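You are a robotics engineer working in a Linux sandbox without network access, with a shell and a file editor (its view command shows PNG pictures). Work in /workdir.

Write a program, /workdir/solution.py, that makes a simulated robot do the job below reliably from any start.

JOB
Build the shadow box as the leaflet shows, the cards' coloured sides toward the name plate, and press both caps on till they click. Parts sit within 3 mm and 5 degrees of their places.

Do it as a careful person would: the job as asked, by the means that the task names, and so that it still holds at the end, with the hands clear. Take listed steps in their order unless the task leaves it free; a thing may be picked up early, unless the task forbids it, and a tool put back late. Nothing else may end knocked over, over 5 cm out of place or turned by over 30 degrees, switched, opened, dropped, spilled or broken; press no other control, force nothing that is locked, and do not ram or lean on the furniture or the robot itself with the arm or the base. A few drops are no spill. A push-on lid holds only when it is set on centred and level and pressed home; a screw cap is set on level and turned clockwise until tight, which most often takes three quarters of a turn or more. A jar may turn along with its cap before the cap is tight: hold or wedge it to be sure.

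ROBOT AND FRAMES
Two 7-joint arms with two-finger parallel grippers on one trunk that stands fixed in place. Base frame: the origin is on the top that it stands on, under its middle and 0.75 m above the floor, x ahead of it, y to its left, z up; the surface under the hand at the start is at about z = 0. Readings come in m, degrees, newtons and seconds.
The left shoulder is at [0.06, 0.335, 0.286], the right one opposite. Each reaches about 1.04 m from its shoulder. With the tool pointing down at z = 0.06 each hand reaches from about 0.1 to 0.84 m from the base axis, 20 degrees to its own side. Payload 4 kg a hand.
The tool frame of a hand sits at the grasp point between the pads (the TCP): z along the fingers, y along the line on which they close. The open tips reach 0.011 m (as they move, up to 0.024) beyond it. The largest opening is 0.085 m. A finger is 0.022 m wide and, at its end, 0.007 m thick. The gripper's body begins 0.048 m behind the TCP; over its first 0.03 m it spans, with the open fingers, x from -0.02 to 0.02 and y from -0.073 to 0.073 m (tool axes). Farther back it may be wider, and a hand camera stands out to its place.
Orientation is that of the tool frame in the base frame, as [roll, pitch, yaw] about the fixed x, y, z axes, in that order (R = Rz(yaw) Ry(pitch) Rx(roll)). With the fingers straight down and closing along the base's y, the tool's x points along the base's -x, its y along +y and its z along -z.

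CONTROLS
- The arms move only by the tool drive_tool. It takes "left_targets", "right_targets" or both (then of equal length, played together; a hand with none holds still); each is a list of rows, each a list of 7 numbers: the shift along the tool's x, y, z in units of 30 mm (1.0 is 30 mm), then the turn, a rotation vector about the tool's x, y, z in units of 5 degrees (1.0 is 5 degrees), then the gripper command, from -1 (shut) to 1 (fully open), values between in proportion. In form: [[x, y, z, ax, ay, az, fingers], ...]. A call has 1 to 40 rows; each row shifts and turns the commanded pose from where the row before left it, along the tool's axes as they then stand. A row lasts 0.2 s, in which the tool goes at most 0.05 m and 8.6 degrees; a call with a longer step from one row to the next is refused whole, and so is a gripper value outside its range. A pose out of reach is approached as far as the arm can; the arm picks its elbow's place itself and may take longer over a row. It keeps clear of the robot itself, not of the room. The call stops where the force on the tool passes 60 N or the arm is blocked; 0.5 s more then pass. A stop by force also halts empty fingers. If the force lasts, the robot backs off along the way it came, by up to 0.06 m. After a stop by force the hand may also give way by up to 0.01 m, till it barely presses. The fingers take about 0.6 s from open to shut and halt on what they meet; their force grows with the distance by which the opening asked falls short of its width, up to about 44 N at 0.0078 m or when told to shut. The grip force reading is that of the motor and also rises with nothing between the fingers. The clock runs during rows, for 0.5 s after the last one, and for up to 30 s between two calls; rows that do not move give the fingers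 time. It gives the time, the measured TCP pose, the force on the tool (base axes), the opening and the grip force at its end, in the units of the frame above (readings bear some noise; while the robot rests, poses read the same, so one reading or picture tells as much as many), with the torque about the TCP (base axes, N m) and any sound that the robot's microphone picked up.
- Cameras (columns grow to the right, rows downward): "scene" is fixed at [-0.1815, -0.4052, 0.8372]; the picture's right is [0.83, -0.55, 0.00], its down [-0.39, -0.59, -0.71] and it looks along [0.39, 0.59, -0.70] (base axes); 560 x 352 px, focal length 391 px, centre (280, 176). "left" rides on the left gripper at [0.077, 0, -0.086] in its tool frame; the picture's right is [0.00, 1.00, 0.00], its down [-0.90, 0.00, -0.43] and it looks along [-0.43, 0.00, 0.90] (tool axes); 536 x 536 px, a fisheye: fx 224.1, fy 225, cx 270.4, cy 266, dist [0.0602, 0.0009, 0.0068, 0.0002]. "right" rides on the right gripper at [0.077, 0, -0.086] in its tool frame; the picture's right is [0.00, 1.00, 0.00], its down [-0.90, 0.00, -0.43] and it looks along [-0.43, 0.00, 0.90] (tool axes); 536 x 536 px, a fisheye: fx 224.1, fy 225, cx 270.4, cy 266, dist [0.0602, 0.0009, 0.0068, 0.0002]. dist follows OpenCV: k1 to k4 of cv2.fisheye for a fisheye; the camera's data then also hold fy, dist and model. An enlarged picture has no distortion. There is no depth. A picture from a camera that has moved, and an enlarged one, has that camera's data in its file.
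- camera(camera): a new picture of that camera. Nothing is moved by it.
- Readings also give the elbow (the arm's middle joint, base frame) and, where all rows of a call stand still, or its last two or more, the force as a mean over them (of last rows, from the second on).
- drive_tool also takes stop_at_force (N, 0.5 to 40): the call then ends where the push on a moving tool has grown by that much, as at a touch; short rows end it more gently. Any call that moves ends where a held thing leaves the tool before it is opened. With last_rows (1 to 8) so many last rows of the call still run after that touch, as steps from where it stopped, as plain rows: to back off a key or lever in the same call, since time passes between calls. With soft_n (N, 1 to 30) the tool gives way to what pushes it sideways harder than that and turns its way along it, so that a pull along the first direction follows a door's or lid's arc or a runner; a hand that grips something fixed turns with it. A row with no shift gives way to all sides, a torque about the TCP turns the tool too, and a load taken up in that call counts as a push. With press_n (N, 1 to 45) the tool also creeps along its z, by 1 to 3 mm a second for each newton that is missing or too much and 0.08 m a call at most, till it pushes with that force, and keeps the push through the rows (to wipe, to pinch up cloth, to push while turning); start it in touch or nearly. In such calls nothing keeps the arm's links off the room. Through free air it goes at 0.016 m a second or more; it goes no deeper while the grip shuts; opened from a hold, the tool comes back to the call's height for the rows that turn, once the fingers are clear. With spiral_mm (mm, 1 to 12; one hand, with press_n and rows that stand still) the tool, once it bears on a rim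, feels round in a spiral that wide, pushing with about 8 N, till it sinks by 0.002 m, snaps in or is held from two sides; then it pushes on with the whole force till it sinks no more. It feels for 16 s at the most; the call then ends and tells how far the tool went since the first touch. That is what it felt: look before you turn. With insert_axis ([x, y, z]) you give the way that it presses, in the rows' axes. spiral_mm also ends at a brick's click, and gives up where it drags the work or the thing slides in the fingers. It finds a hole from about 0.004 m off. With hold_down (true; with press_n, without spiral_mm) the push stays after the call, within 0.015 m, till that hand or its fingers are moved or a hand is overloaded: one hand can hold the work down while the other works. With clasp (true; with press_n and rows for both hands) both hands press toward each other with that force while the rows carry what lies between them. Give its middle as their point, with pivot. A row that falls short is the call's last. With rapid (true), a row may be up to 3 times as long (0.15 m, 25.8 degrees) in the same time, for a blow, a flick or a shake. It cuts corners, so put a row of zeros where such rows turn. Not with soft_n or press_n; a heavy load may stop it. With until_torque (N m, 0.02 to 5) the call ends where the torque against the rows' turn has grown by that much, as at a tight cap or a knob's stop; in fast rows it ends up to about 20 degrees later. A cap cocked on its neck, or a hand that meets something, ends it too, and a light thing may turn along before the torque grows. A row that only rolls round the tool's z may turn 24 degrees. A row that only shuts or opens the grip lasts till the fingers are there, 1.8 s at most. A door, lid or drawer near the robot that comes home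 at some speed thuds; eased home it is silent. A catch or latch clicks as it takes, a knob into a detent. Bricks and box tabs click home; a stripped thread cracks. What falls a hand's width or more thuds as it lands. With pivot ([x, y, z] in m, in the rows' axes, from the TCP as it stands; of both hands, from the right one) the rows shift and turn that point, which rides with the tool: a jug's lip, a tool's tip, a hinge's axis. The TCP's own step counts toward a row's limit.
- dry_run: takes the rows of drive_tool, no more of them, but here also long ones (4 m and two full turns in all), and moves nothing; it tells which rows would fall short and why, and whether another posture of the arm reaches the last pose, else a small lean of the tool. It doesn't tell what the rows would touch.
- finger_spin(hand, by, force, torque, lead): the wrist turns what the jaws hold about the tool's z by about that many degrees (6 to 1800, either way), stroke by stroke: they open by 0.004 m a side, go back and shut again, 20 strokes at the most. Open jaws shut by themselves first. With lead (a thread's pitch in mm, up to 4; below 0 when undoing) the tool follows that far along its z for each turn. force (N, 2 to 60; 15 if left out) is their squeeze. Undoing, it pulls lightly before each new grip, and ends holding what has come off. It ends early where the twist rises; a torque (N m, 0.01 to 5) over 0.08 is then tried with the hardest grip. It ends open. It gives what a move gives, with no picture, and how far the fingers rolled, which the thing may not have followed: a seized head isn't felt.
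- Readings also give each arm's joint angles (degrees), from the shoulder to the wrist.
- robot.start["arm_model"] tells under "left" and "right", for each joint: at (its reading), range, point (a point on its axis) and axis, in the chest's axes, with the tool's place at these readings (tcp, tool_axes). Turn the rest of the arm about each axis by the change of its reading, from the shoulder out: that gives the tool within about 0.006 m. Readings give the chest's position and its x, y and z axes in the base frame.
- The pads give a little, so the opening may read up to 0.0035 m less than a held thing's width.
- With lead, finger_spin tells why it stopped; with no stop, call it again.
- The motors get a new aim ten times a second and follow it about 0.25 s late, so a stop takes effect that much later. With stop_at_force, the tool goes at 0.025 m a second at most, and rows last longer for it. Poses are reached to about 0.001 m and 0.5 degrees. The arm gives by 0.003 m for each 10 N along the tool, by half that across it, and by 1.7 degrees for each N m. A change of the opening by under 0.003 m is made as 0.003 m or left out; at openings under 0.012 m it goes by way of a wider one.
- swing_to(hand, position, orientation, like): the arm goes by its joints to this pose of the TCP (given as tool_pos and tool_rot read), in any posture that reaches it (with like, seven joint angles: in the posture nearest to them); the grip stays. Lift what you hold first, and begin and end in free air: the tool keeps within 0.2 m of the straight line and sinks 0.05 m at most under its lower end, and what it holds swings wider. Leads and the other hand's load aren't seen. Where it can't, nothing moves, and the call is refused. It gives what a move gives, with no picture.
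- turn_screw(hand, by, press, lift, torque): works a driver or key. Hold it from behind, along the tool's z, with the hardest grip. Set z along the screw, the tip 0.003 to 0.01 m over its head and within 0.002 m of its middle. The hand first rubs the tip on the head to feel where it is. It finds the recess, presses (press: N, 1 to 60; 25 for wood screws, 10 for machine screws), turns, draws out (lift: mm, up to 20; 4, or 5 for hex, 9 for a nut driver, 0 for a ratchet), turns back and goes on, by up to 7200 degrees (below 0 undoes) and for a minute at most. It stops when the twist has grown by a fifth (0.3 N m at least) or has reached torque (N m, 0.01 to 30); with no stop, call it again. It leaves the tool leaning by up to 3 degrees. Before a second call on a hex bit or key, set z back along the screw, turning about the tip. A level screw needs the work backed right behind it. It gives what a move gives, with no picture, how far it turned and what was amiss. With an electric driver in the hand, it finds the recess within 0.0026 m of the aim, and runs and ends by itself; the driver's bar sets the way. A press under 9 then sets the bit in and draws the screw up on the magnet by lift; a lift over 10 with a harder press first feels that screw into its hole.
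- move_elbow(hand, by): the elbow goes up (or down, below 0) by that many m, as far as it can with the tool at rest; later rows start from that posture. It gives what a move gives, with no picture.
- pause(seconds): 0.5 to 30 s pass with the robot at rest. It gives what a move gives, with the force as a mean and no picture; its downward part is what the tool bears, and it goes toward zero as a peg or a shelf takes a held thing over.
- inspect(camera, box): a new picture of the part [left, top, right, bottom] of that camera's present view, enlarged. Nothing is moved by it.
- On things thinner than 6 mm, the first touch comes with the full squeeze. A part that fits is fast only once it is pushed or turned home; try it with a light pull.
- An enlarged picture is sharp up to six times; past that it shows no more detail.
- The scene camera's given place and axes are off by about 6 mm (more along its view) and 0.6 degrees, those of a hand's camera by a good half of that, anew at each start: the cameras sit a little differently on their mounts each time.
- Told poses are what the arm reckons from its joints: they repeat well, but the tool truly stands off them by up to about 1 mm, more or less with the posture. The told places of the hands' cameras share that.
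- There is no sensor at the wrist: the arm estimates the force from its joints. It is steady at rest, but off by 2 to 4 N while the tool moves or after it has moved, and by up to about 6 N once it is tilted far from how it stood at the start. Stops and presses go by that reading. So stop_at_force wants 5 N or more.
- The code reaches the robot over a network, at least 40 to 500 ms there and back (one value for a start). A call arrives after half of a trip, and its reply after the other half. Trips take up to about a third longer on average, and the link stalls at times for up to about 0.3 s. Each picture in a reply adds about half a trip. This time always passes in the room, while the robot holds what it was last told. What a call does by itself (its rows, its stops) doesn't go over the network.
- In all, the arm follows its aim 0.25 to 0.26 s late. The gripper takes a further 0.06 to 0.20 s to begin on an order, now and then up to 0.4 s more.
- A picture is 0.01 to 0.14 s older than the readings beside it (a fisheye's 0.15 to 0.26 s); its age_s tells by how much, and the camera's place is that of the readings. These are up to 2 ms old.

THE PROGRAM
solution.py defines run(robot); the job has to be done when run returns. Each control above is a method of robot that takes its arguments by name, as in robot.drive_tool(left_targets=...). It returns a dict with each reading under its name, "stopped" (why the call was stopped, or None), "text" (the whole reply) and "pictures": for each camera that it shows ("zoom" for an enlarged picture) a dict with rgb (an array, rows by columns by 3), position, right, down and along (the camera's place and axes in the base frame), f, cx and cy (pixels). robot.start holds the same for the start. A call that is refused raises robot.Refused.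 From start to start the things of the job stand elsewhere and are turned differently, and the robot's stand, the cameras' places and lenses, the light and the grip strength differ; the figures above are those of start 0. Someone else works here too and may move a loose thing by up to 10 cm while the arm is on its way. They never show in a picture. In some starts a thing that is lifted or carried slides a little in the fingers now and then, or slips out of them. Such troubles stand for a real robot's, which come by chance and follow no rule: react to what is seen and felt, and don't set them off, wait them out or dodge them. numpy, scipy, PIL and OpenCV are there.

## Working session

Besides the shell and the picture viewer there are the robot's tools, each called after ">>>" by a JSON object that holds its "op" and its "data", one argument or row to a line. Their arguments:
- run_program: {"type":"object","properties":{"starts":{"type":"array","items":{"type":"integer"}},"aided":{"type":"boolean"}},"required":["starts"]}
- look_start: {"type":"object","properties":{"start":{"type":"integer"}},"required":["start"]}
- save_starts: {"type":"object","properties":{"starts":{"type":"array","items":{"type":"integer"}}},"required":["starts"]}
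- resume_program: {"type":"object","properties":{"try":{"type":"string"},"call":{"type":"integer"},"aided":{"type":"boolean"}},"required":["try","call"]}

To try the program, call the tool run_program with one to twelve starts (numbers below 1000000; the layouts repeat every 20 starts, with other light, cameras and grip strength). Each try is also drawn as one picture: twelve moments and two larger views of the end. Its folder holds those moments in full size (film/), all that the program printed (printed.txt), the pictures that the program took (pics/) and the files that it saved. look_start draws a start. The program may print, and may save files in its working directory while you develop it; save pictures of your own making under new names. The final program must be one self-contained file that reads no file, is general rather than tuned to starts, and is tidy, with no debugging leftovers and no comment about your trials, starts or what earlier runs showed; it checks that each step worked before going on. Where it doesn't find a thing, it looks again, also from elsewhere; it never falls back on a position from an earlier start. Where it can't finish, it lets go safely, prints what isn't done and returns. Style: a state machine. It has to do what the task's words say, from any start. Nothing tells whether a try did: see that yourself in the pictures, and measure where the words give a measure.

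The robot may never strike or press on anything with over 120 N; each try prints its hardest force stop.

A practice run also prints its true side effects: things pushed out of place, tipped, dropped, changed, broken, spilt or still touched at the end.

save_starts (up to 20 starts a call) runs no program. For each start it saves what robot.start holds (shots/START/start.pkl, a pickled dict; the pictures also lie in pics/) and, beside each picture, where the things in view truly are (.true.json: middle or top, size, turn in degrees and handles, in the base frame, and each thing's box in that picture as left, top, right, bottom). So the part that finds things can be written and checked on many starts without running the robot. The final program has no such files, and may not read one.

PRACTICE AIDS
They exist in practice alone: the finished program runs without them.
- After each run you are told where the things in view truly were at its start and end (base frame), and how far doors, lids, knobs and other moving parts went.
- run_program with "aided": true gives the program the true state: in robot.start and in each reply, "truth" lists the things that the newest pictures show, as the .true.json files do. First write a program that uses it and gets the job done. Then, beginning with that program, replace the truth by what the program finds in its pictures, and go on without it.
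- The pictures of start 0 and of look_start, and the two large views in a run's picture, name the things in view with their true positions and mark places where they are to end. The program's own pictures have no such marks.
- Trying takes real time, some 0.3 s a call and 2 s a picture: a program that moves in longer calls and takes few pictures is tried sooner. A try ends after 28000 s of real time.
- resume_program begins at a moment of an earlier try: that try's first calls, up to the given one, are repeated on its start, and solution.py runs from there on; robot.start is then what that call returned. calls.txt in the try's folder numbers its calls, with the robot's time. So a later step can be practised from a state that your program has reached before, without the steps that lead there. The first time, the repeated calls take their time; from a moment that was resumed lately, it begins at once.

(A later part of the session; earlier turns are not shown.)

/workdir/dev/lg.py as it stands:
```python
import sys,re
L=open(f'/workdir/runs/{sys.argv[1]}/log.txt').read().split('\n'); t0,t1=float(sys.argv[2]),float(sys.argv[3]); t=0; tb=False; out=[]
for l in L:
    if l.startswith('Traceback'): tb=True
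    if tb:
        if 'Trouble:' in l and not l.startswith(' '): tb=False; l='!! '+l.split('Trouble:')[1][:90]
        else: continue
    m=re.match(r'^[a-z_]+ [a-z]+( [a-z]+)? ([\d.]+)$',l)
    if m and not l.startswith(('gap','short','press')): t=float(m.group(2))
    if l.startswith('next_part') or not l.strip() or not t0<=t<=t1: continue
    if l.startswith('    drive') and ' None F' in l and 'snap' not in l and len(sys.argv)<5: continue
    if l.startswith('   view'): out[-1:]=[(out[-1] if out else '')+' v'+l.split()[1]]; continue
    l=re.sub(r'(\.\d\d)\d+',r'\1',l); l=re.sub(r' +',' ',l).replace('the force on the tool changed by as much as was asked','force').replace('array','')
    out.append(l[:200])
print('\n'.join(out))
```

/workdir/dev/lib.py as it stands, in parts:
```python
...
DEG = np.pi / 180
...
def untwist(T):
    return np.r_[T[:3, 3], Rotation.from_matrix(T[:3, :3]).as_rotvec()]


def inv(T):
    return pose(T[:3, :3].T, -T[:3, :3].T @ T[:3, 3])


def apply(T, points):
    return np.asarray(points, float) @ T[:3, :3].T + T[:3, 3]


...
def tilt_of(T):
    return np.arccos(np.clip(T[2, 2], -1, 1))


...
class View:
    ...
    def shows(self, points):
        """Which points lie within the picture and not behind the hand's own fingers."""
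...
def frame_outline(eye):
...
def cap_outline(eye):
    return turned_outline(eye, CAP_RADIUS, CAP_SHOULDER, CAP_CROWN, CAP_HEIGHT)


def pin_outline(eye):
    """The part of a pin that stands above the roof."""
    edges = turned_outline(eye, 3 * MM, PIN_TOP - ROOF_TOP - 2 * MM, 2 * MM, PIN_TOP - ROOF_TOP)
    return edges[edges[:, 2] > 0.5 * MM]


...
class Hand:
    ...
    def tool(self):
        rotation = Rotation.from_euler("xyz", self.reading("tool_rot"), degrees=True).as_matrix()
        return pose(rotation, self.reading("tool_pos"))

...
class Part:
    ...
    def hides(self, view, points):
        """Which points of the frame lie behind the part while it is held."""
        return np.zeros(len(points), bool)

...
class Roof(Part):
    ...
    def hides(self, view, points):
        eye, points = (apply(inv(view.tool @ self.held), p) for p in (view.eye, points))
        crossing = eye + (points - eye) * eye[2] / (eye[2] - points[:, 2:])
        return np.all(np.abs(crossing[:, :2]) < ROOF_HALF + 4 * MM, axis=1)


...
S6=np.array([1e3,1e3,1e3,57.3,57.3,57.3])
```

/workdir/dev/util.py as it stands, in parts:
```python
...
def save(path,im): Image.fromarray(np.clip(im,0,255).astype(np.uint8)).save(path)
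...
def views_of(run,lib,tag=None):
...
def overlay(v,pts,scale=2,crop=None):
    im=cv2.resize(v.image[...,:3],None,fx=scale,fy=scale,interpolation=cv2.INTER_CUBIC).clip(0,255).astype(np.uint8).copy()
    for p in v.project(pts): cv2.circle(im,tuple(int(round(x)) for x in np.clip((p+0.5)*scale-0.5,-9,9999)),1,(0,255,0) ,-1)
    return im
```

```bash
cd /workdir && grep -n "^find_caps" runs/018_start8/log.txt | head -2; python dev/lg.py 018_start8 440 720 v | awk '/find_caps/{p=1} p' | cut -c1-330 | head -80
```

```text
277:find_caps first cap 503.7
396:find_caps second cap 752.5
find_caps first cap 503.7 v72
 search (0.83, ([ 173. , -382.5]), 0) (0.36, ([ 194., -210.]), 0) (0.19, ([ 57.5, -40.5]), 0) (0.19, ([ 57.5, -519. ]), 0) (0.19, ([591.5, -39. ]), 0) (0.19, ([ 591.5, -433.5]), 0) (0.19, ([ 122. , -5
 search (0.97, ([ 269. , -268.5]), 0)
board [0.35, 0.72, 0.28, 0.84] [ 267.32 -264.31 -0.75 0. 0. -89.46] v73
 search (0.94, ([ 170. , -382.5]), 0) (0.18, ([ 170. , -396.5]), 0)
cap shares [0.98, 0.72, 0.69, 0.65, 0.6, 0.59] [ 169.2 -373.64 4.63 67.46 72.2 -65.66]
 lock_cap [ 169.25 -373.62 9. 89.97 3.1 3.1 ] v74
 search (0.57, ([ 193., -209.]), 0) (0.13, ([ 236., -255.]), 0)
cap shares [0.93, 0.93, 0.91, 0.91, 0.48, 0.45] [ 193.43 -209.08 9.15 -0.06 -0.92 -89.46]
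 lock_cap [ 193.33 -208.97 8. 0. 0. -89.47]
caps [([ 169.25, -373.62, 9. , 89.97, 3.1 , 3.1 ]), ([ 193.33, -208.97, 8. , 0. , 0. , -89.47])]
reach first cap 518.9
 make_plans 6 [('left', ([-0. , 0. , 25.92, -0. , -0. , 60. ]), -4, 0, 0.02, 0.0)]
pick first cap 536.2 v75
cap [ 0.06 0.9 -0.34 -0.03 0.04 -0. ] 0.98
 drive left {'stop_at_force': 8} None F [0.1 1.5 1. ] gap 0.02 err [0.17 0.14 0.15 0.2 0.1 0.02] 
gap 0.01
carry first cap 547.6
line_up first cap 549.7 v76
pin [-0.19 0.64 0. 0. 0. 0. ] 0.83 v77
cap [-0.19 -0.28 -0.27 0.03 0.13 0. ] 0.95
set_cap first cap 551.5
 drive left {'stop_at_force': 7} stopped in row 8 (left hand): force; the c F [-1.2 0. 2. ] gap 0.01 err [-0.31 0.44 -6.8 -0.15 0.13 -0.18] 
short 7.34
 drive left {'press_n': 6, 'spiral_mm': 4, 'insert_axis': [-0.00, -1.22e-16, 0.99]} stopped in row 10 (left hand): it sank and bears again, or is held from two sides; the com F [-1.2 -0.3 2.9] gap 0.0
pressed clock: 559.4
left_tool_pos: [0.27, -0.06, 0.16]
left_tool_rot: [180.0, -0.4, -33.0]
left_contact_force: [-1.2, -0.3, 2.9]
left_mean force: [-1.23, 0.37, 6.18]
left_torque: [-0.26, -0.03, 0.04]
left_finger_gap: 0.01
left_grasp_force: 22.8
left_joint angles: [60.9, 27.4, -1.0, 99.8, 0.9, 52.4, -2 [0. 0. 0. 0. 0. 0.]
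relieved [-0.06 -0.08 0.3 -0. 0.1 0. ] [-0.7 0.8 1.3]
 drive left {'stop_at_force': 7} None F [-0.6 0.8 1.5] gap 0.01 err [ 0.47 0.17 -0.34 0. 0. 0. ] 
short 0.34
let_go first cap 561.8
check_seat first cap 566.3 v78
cap [ 0.11 -0.04 1.1 -0.01 -0.01 -0. ] 1.0
press_cap first cap 566.3 v79
cap [ 0.19 -0.23 0.92 -0.02 0.02 -0. ] 0.98
 drive left {'stop_at_force': 6} stopped in row 7 (left hand): force; the c F [-0.6 1.7 1.8] gap 0.0 err [ 0.26 -0.11 -2.79 -0.2 0.2 -0.1 ] 
 drive left {'press_n': 15} None F [-2. 4.6 14.4] gap 0.0 err [ 0.65 0.54 1.11 -0.1 0.1 0.1 ] snap
pressed [ 0.65 0.54 1.11 -0.1 0.1 0.1 ]
relieved [-0.45 -0.49 7.34 0.1 -0.1 -0.1 ] [-0.3 2. 0. ]
press 15 snap
reach second cap 579.5
 make_plans 5 [('right', ([ 0. , 18.01, 23.48, -39.04, -39.04, -83.73]), 263, 0.08, 0.02, 0.0)]
refused
pick second cap 609.8 v80
cap [ 0.87 -0.51 -0.24 -0.78 -0.01 0. ] 0.66
 drive right {'stop_at_force': 8} None F [-1.5 0.1 -0.4] gap 0.02 err [ 0.01 -0. 0.18 0.04 -0.2 0.07] 
gap 0.01
carry second cap 620.0
line_up second cap 630.1 v81
pin [-1.34 -0.45 0. 0. 0. 0. ] 0.42
follow_frame second cap 630.1
 drive right {'stop_at_force': 7} None F [-0.3 -0.2 0. ] gap 0.01 err [ 0.13 0.4 0.27 -0.1 0.2 -0.17] 
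find_roofed_frame second cap 650.7 v82
 search (0.9, ([200., -15.]), 144) (0.84, ([250. , 42.5]), 148) (0.8, ([212.5, -22.5]), 148) v83
 search (0.97, ([198., -14.]), 148)
 lock_roof [196.01 -14.21 126.12 0.04 -0.27 146.94]
reach second cap 660.6
 make_plans 4 [('right', ([ 0. , 18.78, 21.23, -46.73, -46.73, -80.93]), 263, 0.08, 0.02, 0.0)]
pick second cap 671.9 v84
cap [-0.12 -0.36 -0.35 -0.79 0.04 -0. ] 0.7
 drive right {'stop_at_force': 8} None F [-1.5 0.4 -1.1] gap 0.02 err [-0.29 -0.16 0.23 -0.19 -0.1 0.18] 
gap 0.01
carry second cap 682.2
line_up second cap 692.5 v85
pin [-0.25 -2.58 0. 0. 0. 0. ] 0.12
follow_frame second cap 692.5
 drive right {'stop_at_force': 7} None F [-0.2 -0.5 -0.4] gap 0.01 err [0.01 0.58 0.69 0.15 0.1 0.09] 
find_roofed_frame second cap 713.0 v86
 search (0.91, ([200., -15.]), 144) (0.84, ([250. , 42.5]), 148) (0.82, ([187.5, -7.5]), 148) v87
 search (0.97, ([198., -14.]), 148)
 lock_roof [195.73 -14.19 126.34 0.03 -0.23 146.94]
```

```bash
cd /workdir && python dev/lg.py 018_start8 713 756 v | cut -c1-260; cat > /tmp/t.py <<'E'
import sys; sys.path.insert(0,'dev')
from util import *
import lib
from lib import *
V=views_of('runs/018_start8',lib)
ims=[]
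for i in (80,81,84,85,88,89):
    v=V[i]; j=v.meta['job']; p=j['part']; pts=[]
    if p['held'] is not None:
        T=v.tool@p['held']; pts.append(apply(T,cap_outline(apply(inv(T),v.eye))[:,:3]))
        T=j['frame']@j['seat']; pts.append(apply(T,pin_outline(apply(inv(T),v.eye))[:,:3]))
        print(i,untwist(p['held'])*S6, tilt_of(v.tool@p['held'])/DEG)
    elif p['pose'] is not None:
        T=p['pose']; pts.append(apply(T,cap_outline(apply(inv(T),v.eye))[:,:3]))
    im=overlay(v,np.vstack(pts) if pts else np.zeros((1,3)),1)
    ims.append(cv2.resize(im,(460,460),interpolation=cv2.INTER_AREA))
save('/tmp/m.png',np.vstack([np.hstack(ims[:3]),np.hstack(ims[3:])]))
E
python /tmp/t.py
```

```text
find_roofed_frame second cap 713.0 v86
 search (0.91, ([200., -15.]), 144) (0.84, ([250. , 42.5]), 148) (0.82, ([187.5, -7.5]), 148) v87
 search (0.97, ([198., -14.]), 148)
 lock_roof [195.73 -14.19 126.34 0.03 -0.23 146.94]
reach second cap 722.9
 make_plans 4 [('right', ([ 0. , 18.78, 21.23, -46.73, -46.73, -80.93]), 263, 0.08, 0.02, 0.0)]
pick second cap 734.1 v88
cap [-0.13 -0.36 -0.79 -1.09 -0.74 0. ] 0.68
 drive right {'stop_at_force': 8} None F [-0.5 0.5 -0.5] gap 0.02 err [-0.49 -0.39 0.1 -0.08 0.1 0.21] 
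gap 0.01
carry second cap 745.3
 drive right {} stopped in row 5 (right hand): the held thing left the tool; the commanded pose is now the F [-0.7 -0.2 1.5] gap 0.0 err [ -23.64 -382.88 -49.86 42.45 -46.99 -120.89] thud
!! the right hand was stopped: stopped in row 5 (right hand): the held thing left the tool; 
look_again second cap 746.8
 drive left {} None F [-1.5 -0.4 0. ] gap 0.02 err [-0.2 0.3 0.2 0. 0.1 0. ] thud
find_caps second cap 752.5 v89
 search (0.2, ([ 591.5, -103.5]), 0) (0.2, ([ 408.5, -592.5]), 0) (0.19, ([ 57.5, -540. ]), 0) (0.19, ([ 591.5, -486. ]), 0) (0.19, ([ 102.5, -592.5]), 0) (0.19, ([587., -90.]), 0) (0.19, ([ 57.5, -17
caps [] v90
 search (0.2, ([ 591.5, -285. ]), 0) (0.19, ([ 587. , -271.5]), 0) (0.19, ([ 57.5, -358.5]), 0) (0.19, ([ 57.5, 642. ]), 0) (0.19, ([591.5, 642. ]), 0) (0.18, ([ 267.5, -285. ]), 0) (0.17, ([ 179., -3
caps [] v91
 search (0.85, ([270.5, -85.5]), 0) (0.38, ([507.5, 67.5]), 0) (0.31, ([270.5, 39. ]), 0) (0.26, ([213.5, 76.5]), 0) (0.25, ([237.5, 61.5]), 0) (0.23, ([225.5, 69. ]), 0) (0.22, ([249.5, 54. ]), 0) (0
 search (0.76, ([297.5, 262.5]), 2)
board [0.18, 0.07, 0.13, 0.08] [294.74 262.2 0.01 0. 0. -0.5 ] v92
 search (0.3, ([465.5, 54.5]), 0) (0.12, ([463.5, 109.5]), 0)
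cap shares [0.57, 0.57, 0.52, 0.48, 0.43, 0.43] [453.38 52.11 8.71 -2.26 96.74 2.26]
 lock_cap None
caps [] v93
 search (0.57, ([272., 36.]), 0) (0.48, ([213.5, 73.5]), 0) (0.45, ([144.5, 36. ]), 0) (0.43, ([167. , 64.5]), 0) (0.43, ([260. , 43.5]), 0) (0.43, ([239., 57.]), 0) (0.38, ([152., 48.]), 0) (0.38, ([
caps [] v94
 search (0.2, ([ 57.5, 256.5]), 0) (0.19, ([135.5, 441. ]), 0) (0.19, ([137. , 544.5]), 0) (0.19, ([ 57.5, -592.5]), 0) (0.19, ([ 591.5, -592.5]), 0) (0.19, ([ 57.5, 642. ]), 0) (0.19, ([567.5, 642. ]
caps []
!! it is nowhere to be seen
81 [ -9.35427722   0.13516346  26.69043813 -90.84104169  90.69086731
 -52.16787311] 0.10594541737394444
85 [ -8.8040824    0.34105566  26.44563484 -90.58175629  91.01732204
 -52.64157445] 0.17398393349767355
```

View /tmp/m.png

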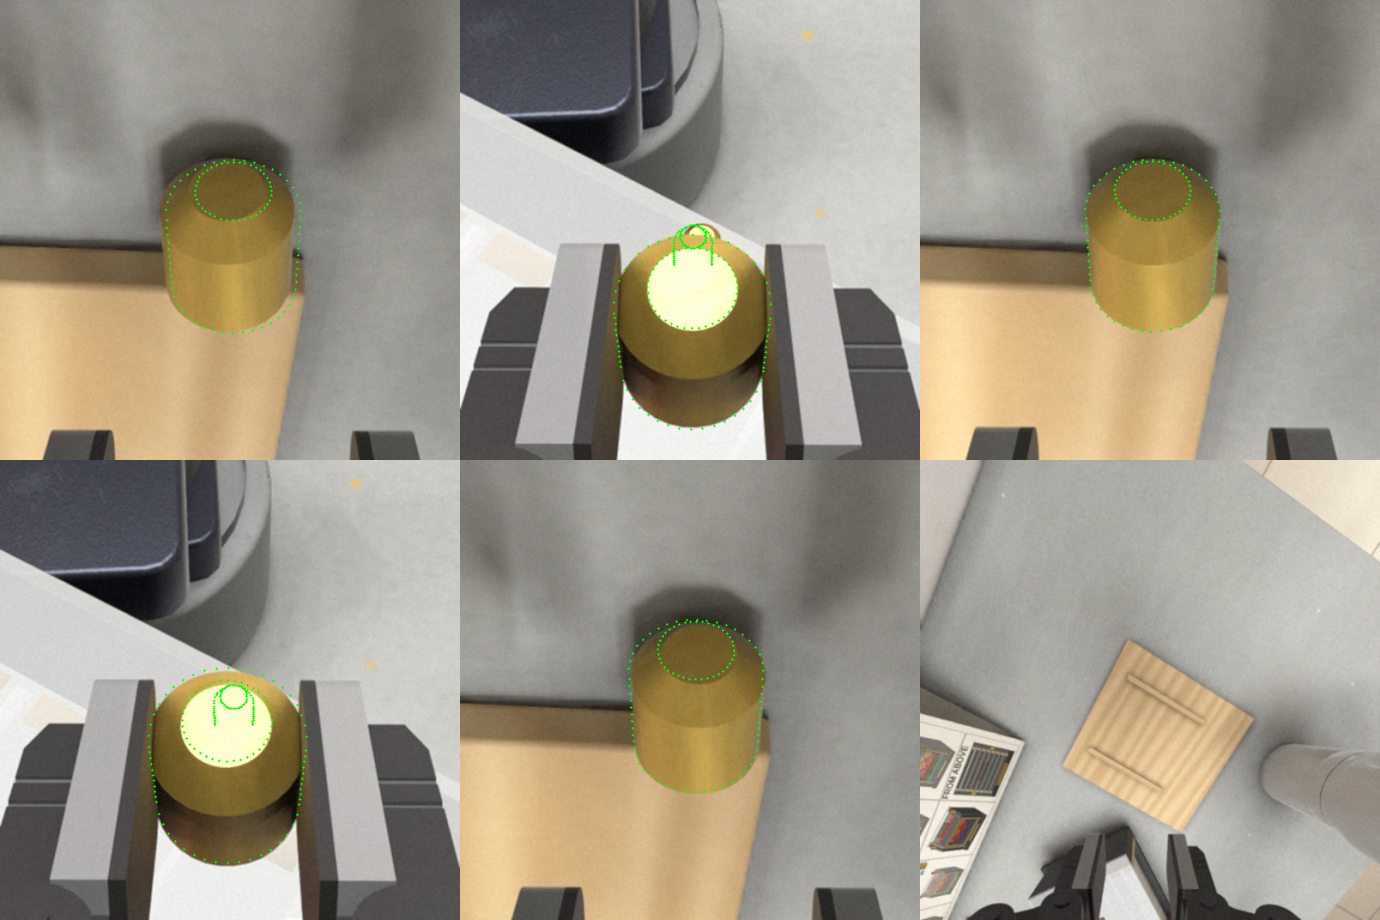

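```bash
cd /workdir && python dev/lg.py 018_start1 0 2000 | awk '/^find_roof /{p=1} /^find_caps/{p=0} p' | cut -c1-200 | head -60; echo ======; python dev/lg.py 018_start19 0 2000 | awk '/^reach second/{p=1} p' | cut -c1-200 | head -24; echo =====;  python dev/lg.py 018_start9 0 2000 | awk '/^reach purple/{p=1} p' | cut -c1-200 | head -24
```

```text
find_roof roof 410.7 v65
 search (0.98, ([ 362.5, -402.5]), 88) (0.86, ([ 362.5, -417.5]), 92) (0.85, ([ 362.5, -387.5]), 88) v66
 search (1.0, ([ 362. , -404.5]), 90)
 lock_roof [ 363.28 -403.43 12.03 6.14 -6.05 90.33]
reach roof 428.2
 make_plans 6 [('right', ([ 0. , 0. , 32.07, -0. , 0. , 0. ]), 21, 0, 0.05, 0.0)]
pick roof 445.2 v67
roof [ 0.78 -0.44 1.05 0.37 0.49 -0.07] 0.96
gap 0.01
carry roof 457.9
line_up roof 461.2 v68
frame [ 0.59 -1.58 0. 0. 0. -0.41] 0.5
follow_frame roof 461.2
find_frame roof 475.4 v69
 search (0.57, ([227.5, -47.5]), -68) (0.41, ([ 307.5, -220. ]), 0) (0.41, ([ 265., -200.]), 32) v70
reach roof 481.4
 make_plans 6 [('right', ([ 0. , 0. , 32.07, -0. , 0. , 0. ]), 21, 0, 0.05, 0.0)]
pick roof 490.3 v71
roof [ 0.15 1.22 -0.09 0.03 -0.04 -0.53] 0.98
gap 0.01
 drive right {} stopped in row 1 (right hand): the held thing left the tool; the commanded pose is now the F [-0.1 1.3 -1.5] gap 0.0 err [ 0.07 0.27 114.67 -0.1 0. -0. ] 
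!! the right hand was stopped: stopped in row 1 (right hand): the held thing left the tool; 
look_again roof 500.1
find_roof roof 505.9 v72
 search (0.86, ([ 360., -405.]), 88) (0.8, ([ 257.5, -407.5]), 8) (0.77, ([157.5, -80. ]), 112) v73
 search (0.9, ([ 361. , -405.5]), 90)
 lock_roof [ 362.79 -411.63 10.88 5.83 -5.46 87.67]
reach roof 507.9
 make_plans 6 [('right', ([ 0. , 0. , 32.07, -0. , 0. , 0. ]), 23, 0, 0.05, 0.0)]
pick roof 514.1 v74
roof [ 2.34 -0.9 1.29 0.27 0.5 0.04] 0.97
gap 0.01
carry roof 524.7
line_up roof 527.8 v75
frame [ 0.95 0.18 0. 0. 0. -0.05] 0.98 v76
roof [ 0.28 -0.28 -4.99 0.1 -0.23 -0.3 ] 0.87
lay_roof roof 529.9
short -0.40 v77
roof [ 0.03 0.01 -0.23 -0.05 -0.33 0.02] 0.88
let_go roof 536.9
check_seat roof 542.2 v78
roof [-0.23 -0.23 -0.72 -0.09 -0.02 0.06] 0.96
======
reach second cap 621.1
 make_plans 6 [('right', ([ 6. , -0. , 25.92, -0. , -0. , 180.01]), 76, 0, 0.02, 0.0)]
pick second cap 637.2 v83
cap [-0.74 -0.01 -0.24 -0. -0. 0. ] 0.0
!! it isn't where it was
look_again second cap 639.3
find_caps second cap 642.2 v84
 search (0.91, ([ 356. , -112.5]), 0) (0.2, ([57.5, 40.5]), 0) (0.19, ([ 204.5, -411. ]), 0) (0.19, ([ 57.5, -592.5]), 0) (0.19, ([ 591.5, -592.5]), 0) (0.19, ([ 57.5, 642. ]), 0) (0.19, ([591.5, 642.
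 search (1.0, ([ 275. , -130.5]), 82)
board [0.71, 0.22, 0.85, 0.38] [ 274.03 -128.86 -1.63 -0. -0. -99.03] v85
 search (0.78, ([ 356. , -113.5]), 0) (0.08, ([ 342. , -113.5]), 0)
cap shares [0.88, 0.88, 0.88, 0.88, 0.45, 0.43] [ 355.58 -113.27 6.62 -0.25 0.29 -99.03]
 lock_cap [ 355.64 -113.28 8. -0. -0. -99.03]
caps [([ 355.64, -113.28, 8. , -0. , -0. , -99.03])]
reach second cap 653.1
 make_plans 6 [('right', ([ -0. , -0. , 25.92, -0. , -0. , 180.01]), 76, 0, 0.02, 0.0)]
pick second cap 662.0 v86
cap [-0.22 0.08 -0.19 0.12 0.15 -0. ] 0.73
gap 0.01
carry second cap 677.6
line_up second cap 681.1 v87
pin [-0.34 -0.17 0. 0. 0. 0. ] 0.79 v88
cap [-0.07 -0.05 -0.09 0.12 0.01 -0. ] 0.84
set_cap second cap 683.8
=====
reach purple card 239.7
 make_plans 6 [('left', ([47.35, 0. , 7.38, -0. , 27. , 0. ]), -79, 0, 0.04, 0.0)]
pick purple card 247.6 v46
card read [ 0. -3.97 0. 0. 0. 0.08] [5. 3.15 5. 5. 5. 5. 1.98]
!! it isn't where it was
look_again purple card 249.0
find_cards purple card 251.0 v47 v48 v49
edge [ -5.58 -71.47 0. 0. 0. 0. ] [3.66 2.71 3.09 3.08 3.09 1.55 2.04] v50
edge [-5.88 0.48 0. 0. 0. -0.2 ] [3.58 3.2 2.83 3.48 3.58 3.58 0.73] v51
edge [-5.5 72.84 0. 0. 0. 0. ] [5. 4.29 2.89 3.74 0.47 4.8 1.98] v52
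edge [-2.77 66.31 14.68 23. 0. 0. ] [4.32 3.54 3.98 3.88 1.82 3.98 3.11]
reach purple card 255.7
 make_plans 6 [('left', ([47.35, 0. , 7.38, -0. , 27. , 0. ]), 101, 0, 0.04, 0.0)]
pick purple card 272.4 v53
card read [-0. 0.49 0. 0. 0. 0.08] [5.64 5. 5. 5. 0.91 5. 5. ]
card seen [ 0.26 0.49 -0.07 0. -0.04 0.08] [ True True]
gap 0.00
carry purple card 281.4
line_up purple card 285.4 v54
frame [-0.1 0.05 0. 0. 0. -0.02] 0.92 v55
card held [-0.04 0.21 0.87 -0.04 1.64 -0.05] [ True True] 0.98 bottom [-2.94 0.1 -0.25] v56
insert_card purple card 287.1
short 0.81 v57
card held [-0. 0.02 0. 0.19 -0.05 0.02] [ True] 0.90 bottom [0.08 0.37 0.04]
```

```bash
cd /workdir && cat > /tmp/t.py <<'E'
import sys; sys.path.insert(0,'dev')
from util import *
import lib
from lib import *
ims=[]
for run,i in (('018_start1',68),('018_start1',75)):
    v=views_of('runs/'+run,lib)[i]; j=v.meta['job']; r=Roof(); r.held=j['part']['held']; T=j['frame']
    P=apply(T,frame_outline(apply(inv(T),v.eye))[:,:3]); P=P[v.shows(P)&~r.hides(v,P)]
    ims.append(overlay(v,P,1.4))
save('/tmp/m.png',np.hstack(ims))
E
python /tmp/t.py; grep -h -A2 "^line_up roof" runs/01[78]_*/log.txt | grep "^frame" | sed -E 's/ +/ /g; s/(\.[0-9]{2})[0-9]+/\1/g'
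```

```text
frame [ 0.48 -1.64 0. 0. 0. -0.49] 0.48
frame [ 0.81 0.12 0. 0. 0. -0.02] 1.0
frame [-0.42 -0.1 0. 0. 0. -0.04] 0.99
frame [-0.08 0.57 0. 0. 0. -0.28] 1.0
frame [-0. 0.46 0. 0. 0. 0.02] 0.97
frame [1.1 1.36 0. 0. 0. 0.52] 0.98
frame [-0.37 0.94 0. 0. 0. 0.03] 0.99
frame [ 0.59 -1.58 0. 0. 0. -0.41] 0.5
frame [ 0.95 0.18 0. 0. 0. -0.05] 0.98
frame [-0.05 0.29 0. 0. 0. -0.3 ] 0.99
frame [-0.62 0.72 0. 0. 0. 0. ] 0.99
frame [-0.12 0.75 0. 0. 0. -0.66] 1.0
frame [0.68 1.19 0. 0. 0. 0.03] 0.99
frame [0.04 0.73 0. 0. 0. 0.28] 1.0
```

View /tmp/m.png

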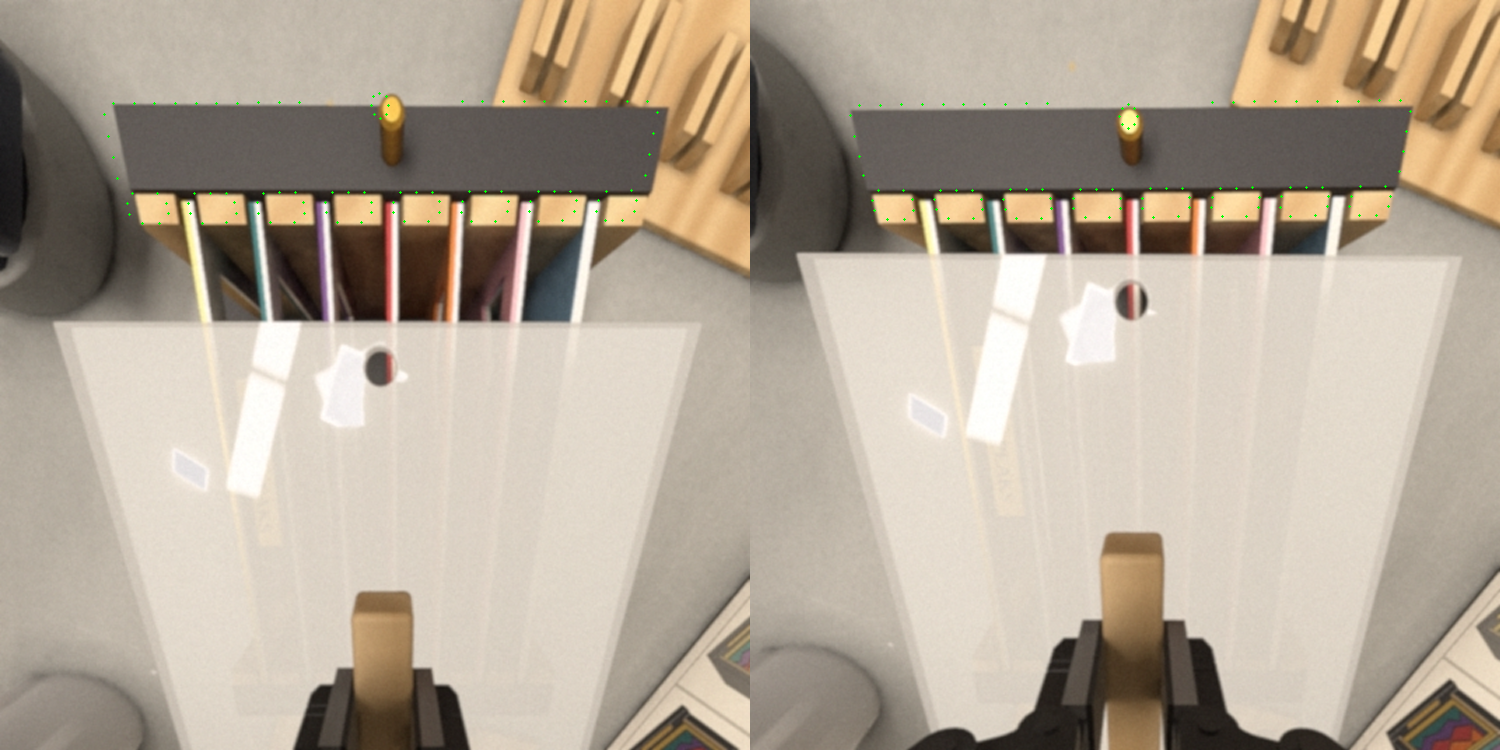

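```bash
cd /workdir && wc -l src/*.py && ls dev runs | head -100
```

```text
  100 src/10_geometry.py
  141 src/20_view.py
  109 src/30_edges.py
   77 src/40_parts.py
  212 src/42_cards.py
  137 src/45_parts.py
   81 src/50_arm.py
  256 src/55_hand.py
   85 src/58_plan.py
  196 src/59_kinds.py
  420 src/60_job.py
 1814 total
dev:
base.py
build.sh
debug.py
ed.py
exp1.py
exp2.py
exp3.py
exp4.py
exp5.py
exp6.py
geo1.py
geo2.py
geo3.py
geo4.py
geo5.py
lg.py
lg.sh
lib.py
mklib.sh
mosaic.py
show.py
smoke.py
t_board.py
t_cap.py
t_cardplan.py
t_col.py
t_entry.py
t_gold.py
t_held.py
t_marks.py
t_plan.py
t_roof.py
t_search.py
t_stand.py
t_survey.py
t_trace.py
util.py

runs:
002_start0
003_start0
004_start0
005_start8
006_start8
007_start2
008_start10
009_start1
009_start9
010_start0
010_start1
010_start2
011_start0
011_start1
011_start2
011_start3
011_start4
011_start5
012_start0
012_start1
012_start12
012_start8
013_start8
014_start0
014_start1
014_start12
014_start14
014_start19
014_start2
014_start5
014_start8
015_start0
015_start1
015_start12
015_start19
015_start5
015_start8
016_start18
017_start1
017_start11
017_start12
017_start18
017_start19
017_start6
017_start8
017_start9
018_start1
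018_start11
018_start12
018_start19
018_start8
018_start9
```

```bash
cd /workdir && cat src/59_kinds.py
```

```text
# ------------------------------------------------------------------ the parts, as the hands deal with them

class Part:
    """A thing to be fitted. `pose` is where it lies (None till it is found), `held` its pose in the tool's axes."""

    let_go_heights = (0.0,)

    def __init__(self, name, seats):
        self.name, self.seats = name, seats
        self.pose = self.held = None
        self.fitted = False
        self.troubles = 0
        self.refused = set()

    @property
    def up(self):
        """The way along which the fingers come to the part and lift it."""
        return self.pose[:3, 2]

    def lift(self, height):
        return shift(*height * self.up)

    def sits(self, seen, target):
        """Whether the part, seen at a pose, sits in its place."""
        distance, angle = apart(seen, target)
        return distance < 3 * MM and angle < 3 * DEG

    def hides(self, view, points):
        """Which points of the frame lie behind the part while it is held."""
        return np.zeros(len(points), bool)

    def frame_seen(self, hand, frame, seat):
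        """The frame's pose as the hand that carries the part sees it, or None if it isn't near the pose given."""
        T, share = fit_outline([hand.look(apply(frame, FRAME_BOX))], frame_outline, frame, [3 * MM, 3 * MM, 0, 0, 0, 2 * DEG],
                               np.array([3, 1.5, 0.8, 0.5]) * MM, self.hides)
        note('frame', untwist(inv(frame) @ T) * S6, share)
        return T if share > 0.7 else None


class Card(Part):
    corners, width, opening, loose = CARD_CORNERS, CARD_THICKNESS, 22 * MM, 12 * MM
    stand_offs, let_go_heights = (45 * MM, 24 * MM), (0.0, 15 * MM, 30 * MM, 60 * MM)

    def __init__(self, colour):
        super().__init__(f"{colour} card", [slot_pose(CARD_NAMES.index(colour))])
        self.colour = colour

    def grips(self):
        """The tool's poses in the part's axes, each with what it costs. The camera looks on from beyond one end."""
        grips, depth = [], 14 * MM if abs(self.pose[2, 1]) < 0.15 else 9 * MM
        for lean, beyond in itertools.product(np.array([0, 10, 19, 27]) * DEG, np.array([25, 42, 60, 75, 88]) * MM):
            offset = CARD_HALF + beyond - apply(tips_at((0, 0, 0), 0, lean), CAMERA_PLACE)[0]
            if offset < 56 * MM - 15 * MM * lean:
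                grips += [(0.5 * lean + 12 * beyond, tips_at((end * offset, 0, -depth), (1 - end) * np.pi / 2, lean)) for end in (-1, 1)]
        return grips

    def trace(self, hand, guess, first, slack):
        """Finds the card by its top edge and by its top corners, from the first given on."""
        view = hand.look(apply(guess, box_corners((-0.095, -0.02, 0), (0.095, 0.02, 0))))
        readings = read_card([view], guess, 8 * MM)
        miss, T = readings[self.colour]
        note("card read", untwist(inv(guess) @ T) * S6, np.array([m for m, _ in readings.values()]))
        if miss > min(4, 1.5 + min(miss for miss, _ in readings.values())):
            return None
        corners = corners_from(apply(inv(T), view.eye))[first:]
        T, found = fit_corners(view, T, corners, slack)
        note("card seen", untwist(inv(guess) @ T) * S6, found)
        return T if found.any() else None

    def seen_near(self, hand, guess):
        """The part's pose as the open hand sees it from just above, or None if it isn't near the guess."""
        return self.trace(hand, guess, 1, (5 * MM, 1 * MM, 0.5 * DEG))

    def seen_placed(self, hand, target):
        """The same, for a part that has been let go over its place."""
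        return self.trace(hand, target, 2, (0.5 * MM, 6 * MM, 0.2 * DEG))

    def measure(self, hand, guess, first, slack):
        """Fits the held card to a close view, by its sides and by the corners of its near end, from the first given on."""
        corners, front = corners_from(apply(inv(guess), hand.eye))[:2], white_from(self.colour)
        view = hand.look(apply(guess, corners * [[1.3, 1, 1], [0.85, 1, 1]] + [0 * Z, 12 * MM * Z]))
        T, share = fit_sides(view, guess, front)
        for _ in range(2):
            pads = apply(inv(T) @ hand.tool, (0, 0, finger_reach(0) - 7 * MM))
            T, found = fit_corners(view, T, corners[first:], slack, pads)
            T, share = fit_sides(view, T, front)
        note("card held", untwist(shift(*-pads) @ inv(guess) @ T @ shift(*pads)) * S6, found, share,
             "bottom", (apply(inv(guess) @ T, corners[0]) - corners[0]) * 1e3)
        return inv(hand.tool) @ T if share > 0.4 else None

    def seen_in(self, hand):
        """The part's pose in the tool's axes, or None if it doesn't show in the fingers."""
        return self.measure(hand, hand.tool @ pinched(self.held), 0, (0.5 * MM, 5 * MM, 4 * DEG))

    def seen_lowered(self, hand):
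        """The same, for a part that has been lowered into the frame."""
        return self.measure(hand, hand.tool @ self.held, 1, (0.5 * MM, 1.5 * MM, 5 * DEG))


class Roof(Part):
    corners, width, opening, loose = ROOF_RIM, 2 * HANDLE_HALF[1], 40 * MM, 40 * MM
    stand_offs = (55 * MM, 42 * MM)

    def __init__(self):
        super().__init__("roof", [flat(0, 0, WALL_TOP, yaw) for yaw in (0, np.pi)])

    def grips(self):
        return [(3 * abs(lean), tips_at((0, 0, ROOF_THICKNESS + 2.5 * MM + 11 * MM * np.sin(abs(lean))), heading, lean, self.width))
                for heading in (0, np.pi) for lean in (0, 15 * DEG, -15 * DEG)]

    def fit(self, hand, guess, drops):
        end = np.copysign(1, apply(inv(guess), hand.eye)[0])
        view = hand.look(apply(guess, box_corners((end * 0.02, -0.082, 0), (end * 0.108, 0.082, 0))))
        T, share = max((fit_outline([view], roof_outline, raised(guess, -drop * MM), [4 * MM] * 3 + [3 * DEG] * 3,
                                    np.array([first, 2.5, 1.5, 1, 0.7, 0.5]) * MM, least=1.5) for drop in drops for first in (2.5, 6)),
                       key=lambda fit: fit[1])
        note("roof", untwist(inv(guess) @ T) * S6, share)
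        return T if share > 0.5 else None

    def seen_near(self, hand, guess):
        return self.fit(hand, guess, (0, -5, 5))

    def seen_placed(self, hand, target):
        return self.fit(hand, target, (0, -8, -16))

    def seen_in(self, hand):
        T = self.fit(hand, hand.tool @ self.held, (0, 5, 10))
        return None if T is None else inv(hand.tool) @ T

    seen_lowered = seen_in

    def hides(self, view, points):
        eye, points = (apply(inv(view.tool @ self.held), p) for p in (view.eye, points))
        crossing = eye + (points - eye) * eye[2] / (eye[2] - points[:, 2:])
        return np.all(np.abs(crossing[:, :2]) < ROOF_HALF + 4 * MM, axis=1)


class Cap(Part):
    corners, width, opening, loose = CAP_CORNERS, 2 * CAP_RADIUS, 27 * MM, 27 * MM
    stand_offs, up = (28 * MM,), Z

    def __init__(self, name):
        super().__init__(name, [flat(x, 0, ROOF_TOP, yaw) for x in (-PIN_X, PIN_X) for yaw in np.arange(6) * 60 * DEG])
        self.twin = None
        self.clutter = np.zeros((0, 3))

    def grips(self):
        """Deep grips that keep the fingers off what is near and let the camera look down on the cap's crown."""
        if tilt_of(self.pose) > 45 * DEG:
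            grips = [(abs(lean - 40 * DEG), tips_at((0, 11 * MM * np.cos(lean) - 7 * MM, 11 * MM * np.sin(lean)),
                                                    side * np.pi / 2, side * lean, self.width))
                     for side in (-1, 1) for lean in np.array([30, 40, 50, 60]) * DEG]
        else:
            styles = [(0, 0), (0, 6 * MM), (0, -6 * MM)] + [(lean * DEG, -7 * MM * np.sign(lean)) for lean in (20, -20, 35, -35, 45, -45)]
            grips = [(1.5 * abs(lean) + 50 * abs(aside),
                      tips_at((0, 0, (2.5 + 4 * np.sin(abs(lean))) * MM), heading, lean, self.width) @ shift(x=aside))
                     for heading in np.arange(12) * 30 * DEG for lean, aside in styles]
        return [(cost + self.crowding(grip) + 1.5 * ramp(unit(apply(grip, CAMERA_PLACE))[2], 0.8, 0.2), grip) for cost, grip in grips]

    def crowding(self, grip):
        """What it costs that the open fingers come down near the board's rails, its edge or the other cap."""
        points = self.clutter if self.twin.pose is None else np.vstack([self.clutter, apply(self.twin.pose, CAP_CORNERS)])
        points = points[points[:, 2] > apply(self.pose, CAP_CORNERS)[:, 2].min() + 4 * MM]
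        x, y, z = apply(inv(self.pose @ grip), points).T
        beyond = np.maximum([np.abs(x) - 11 * MM, np.abs(y) - self.opening / 2 - 10 * MM, z - finger_reach(self.opening)], 0)
        return 5 * ramp(np.linalg.norm(beyond, axis=0).min(initial=1.0), 8 * MM, 0) ** 2

    def fit(self, view, guess, starts, **slack):
        T, share = max((fit_cap(view, start, (3, 2, 1.2, 0.7, 0.4), **slack) for start in starts), key=lambda fit: fit[1])
        note("cap", untwist(inv(guess) @ T) * S6, share)
        return T if share > 0.55 else None

    def seen_near(self, hand, guess):
        view = hand.look(apply(guess, CAP_BOX))
        T = self.fit(view, guess, [shift(*step) @ guess for step in 4 * MM * np.array([0 * X, X, -X, Y, -Y, Z, -Z])])
        return T if T is None or T[2, 3] > WALL_TOP / 2 else rested(view, T)

    seen_placed = seen_near

    def sits(self, seen, target):
        x, y, z = seen[:3, 3] - target[:3, 3]
        return np.hypot(x, y) < 3 * MM and z < 6 * MM and tilt_of(seen) < 15 * DEG

    def seen_in(self, hand):
        guess = hand.tool @ self.held
        T = self.fit(hand.look(apply(guess, CAP_BOX)), guess, [guess, raised(guess, -5 * MM)], sideways=0.8 * MM)
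        return None if T is None else inv(hand.tool) @ T

    def frame_seen(self, hand, frame, seat):
        guess = frame @ seat
        view = hand.look(apply(guess, CAP_BOX))
        T, share = fit_outline([view], pin_outline, guess, [3 * MM, 3 * MM, 0, 0, 0, 0], np.array([4, 2.5, 1.5, 0.8, 0.5]) * MM)
        note("pin", untwist(inv(guess) @ T) * S6, share)
        return T @ inv(seat) if share > 0.55 else None
```

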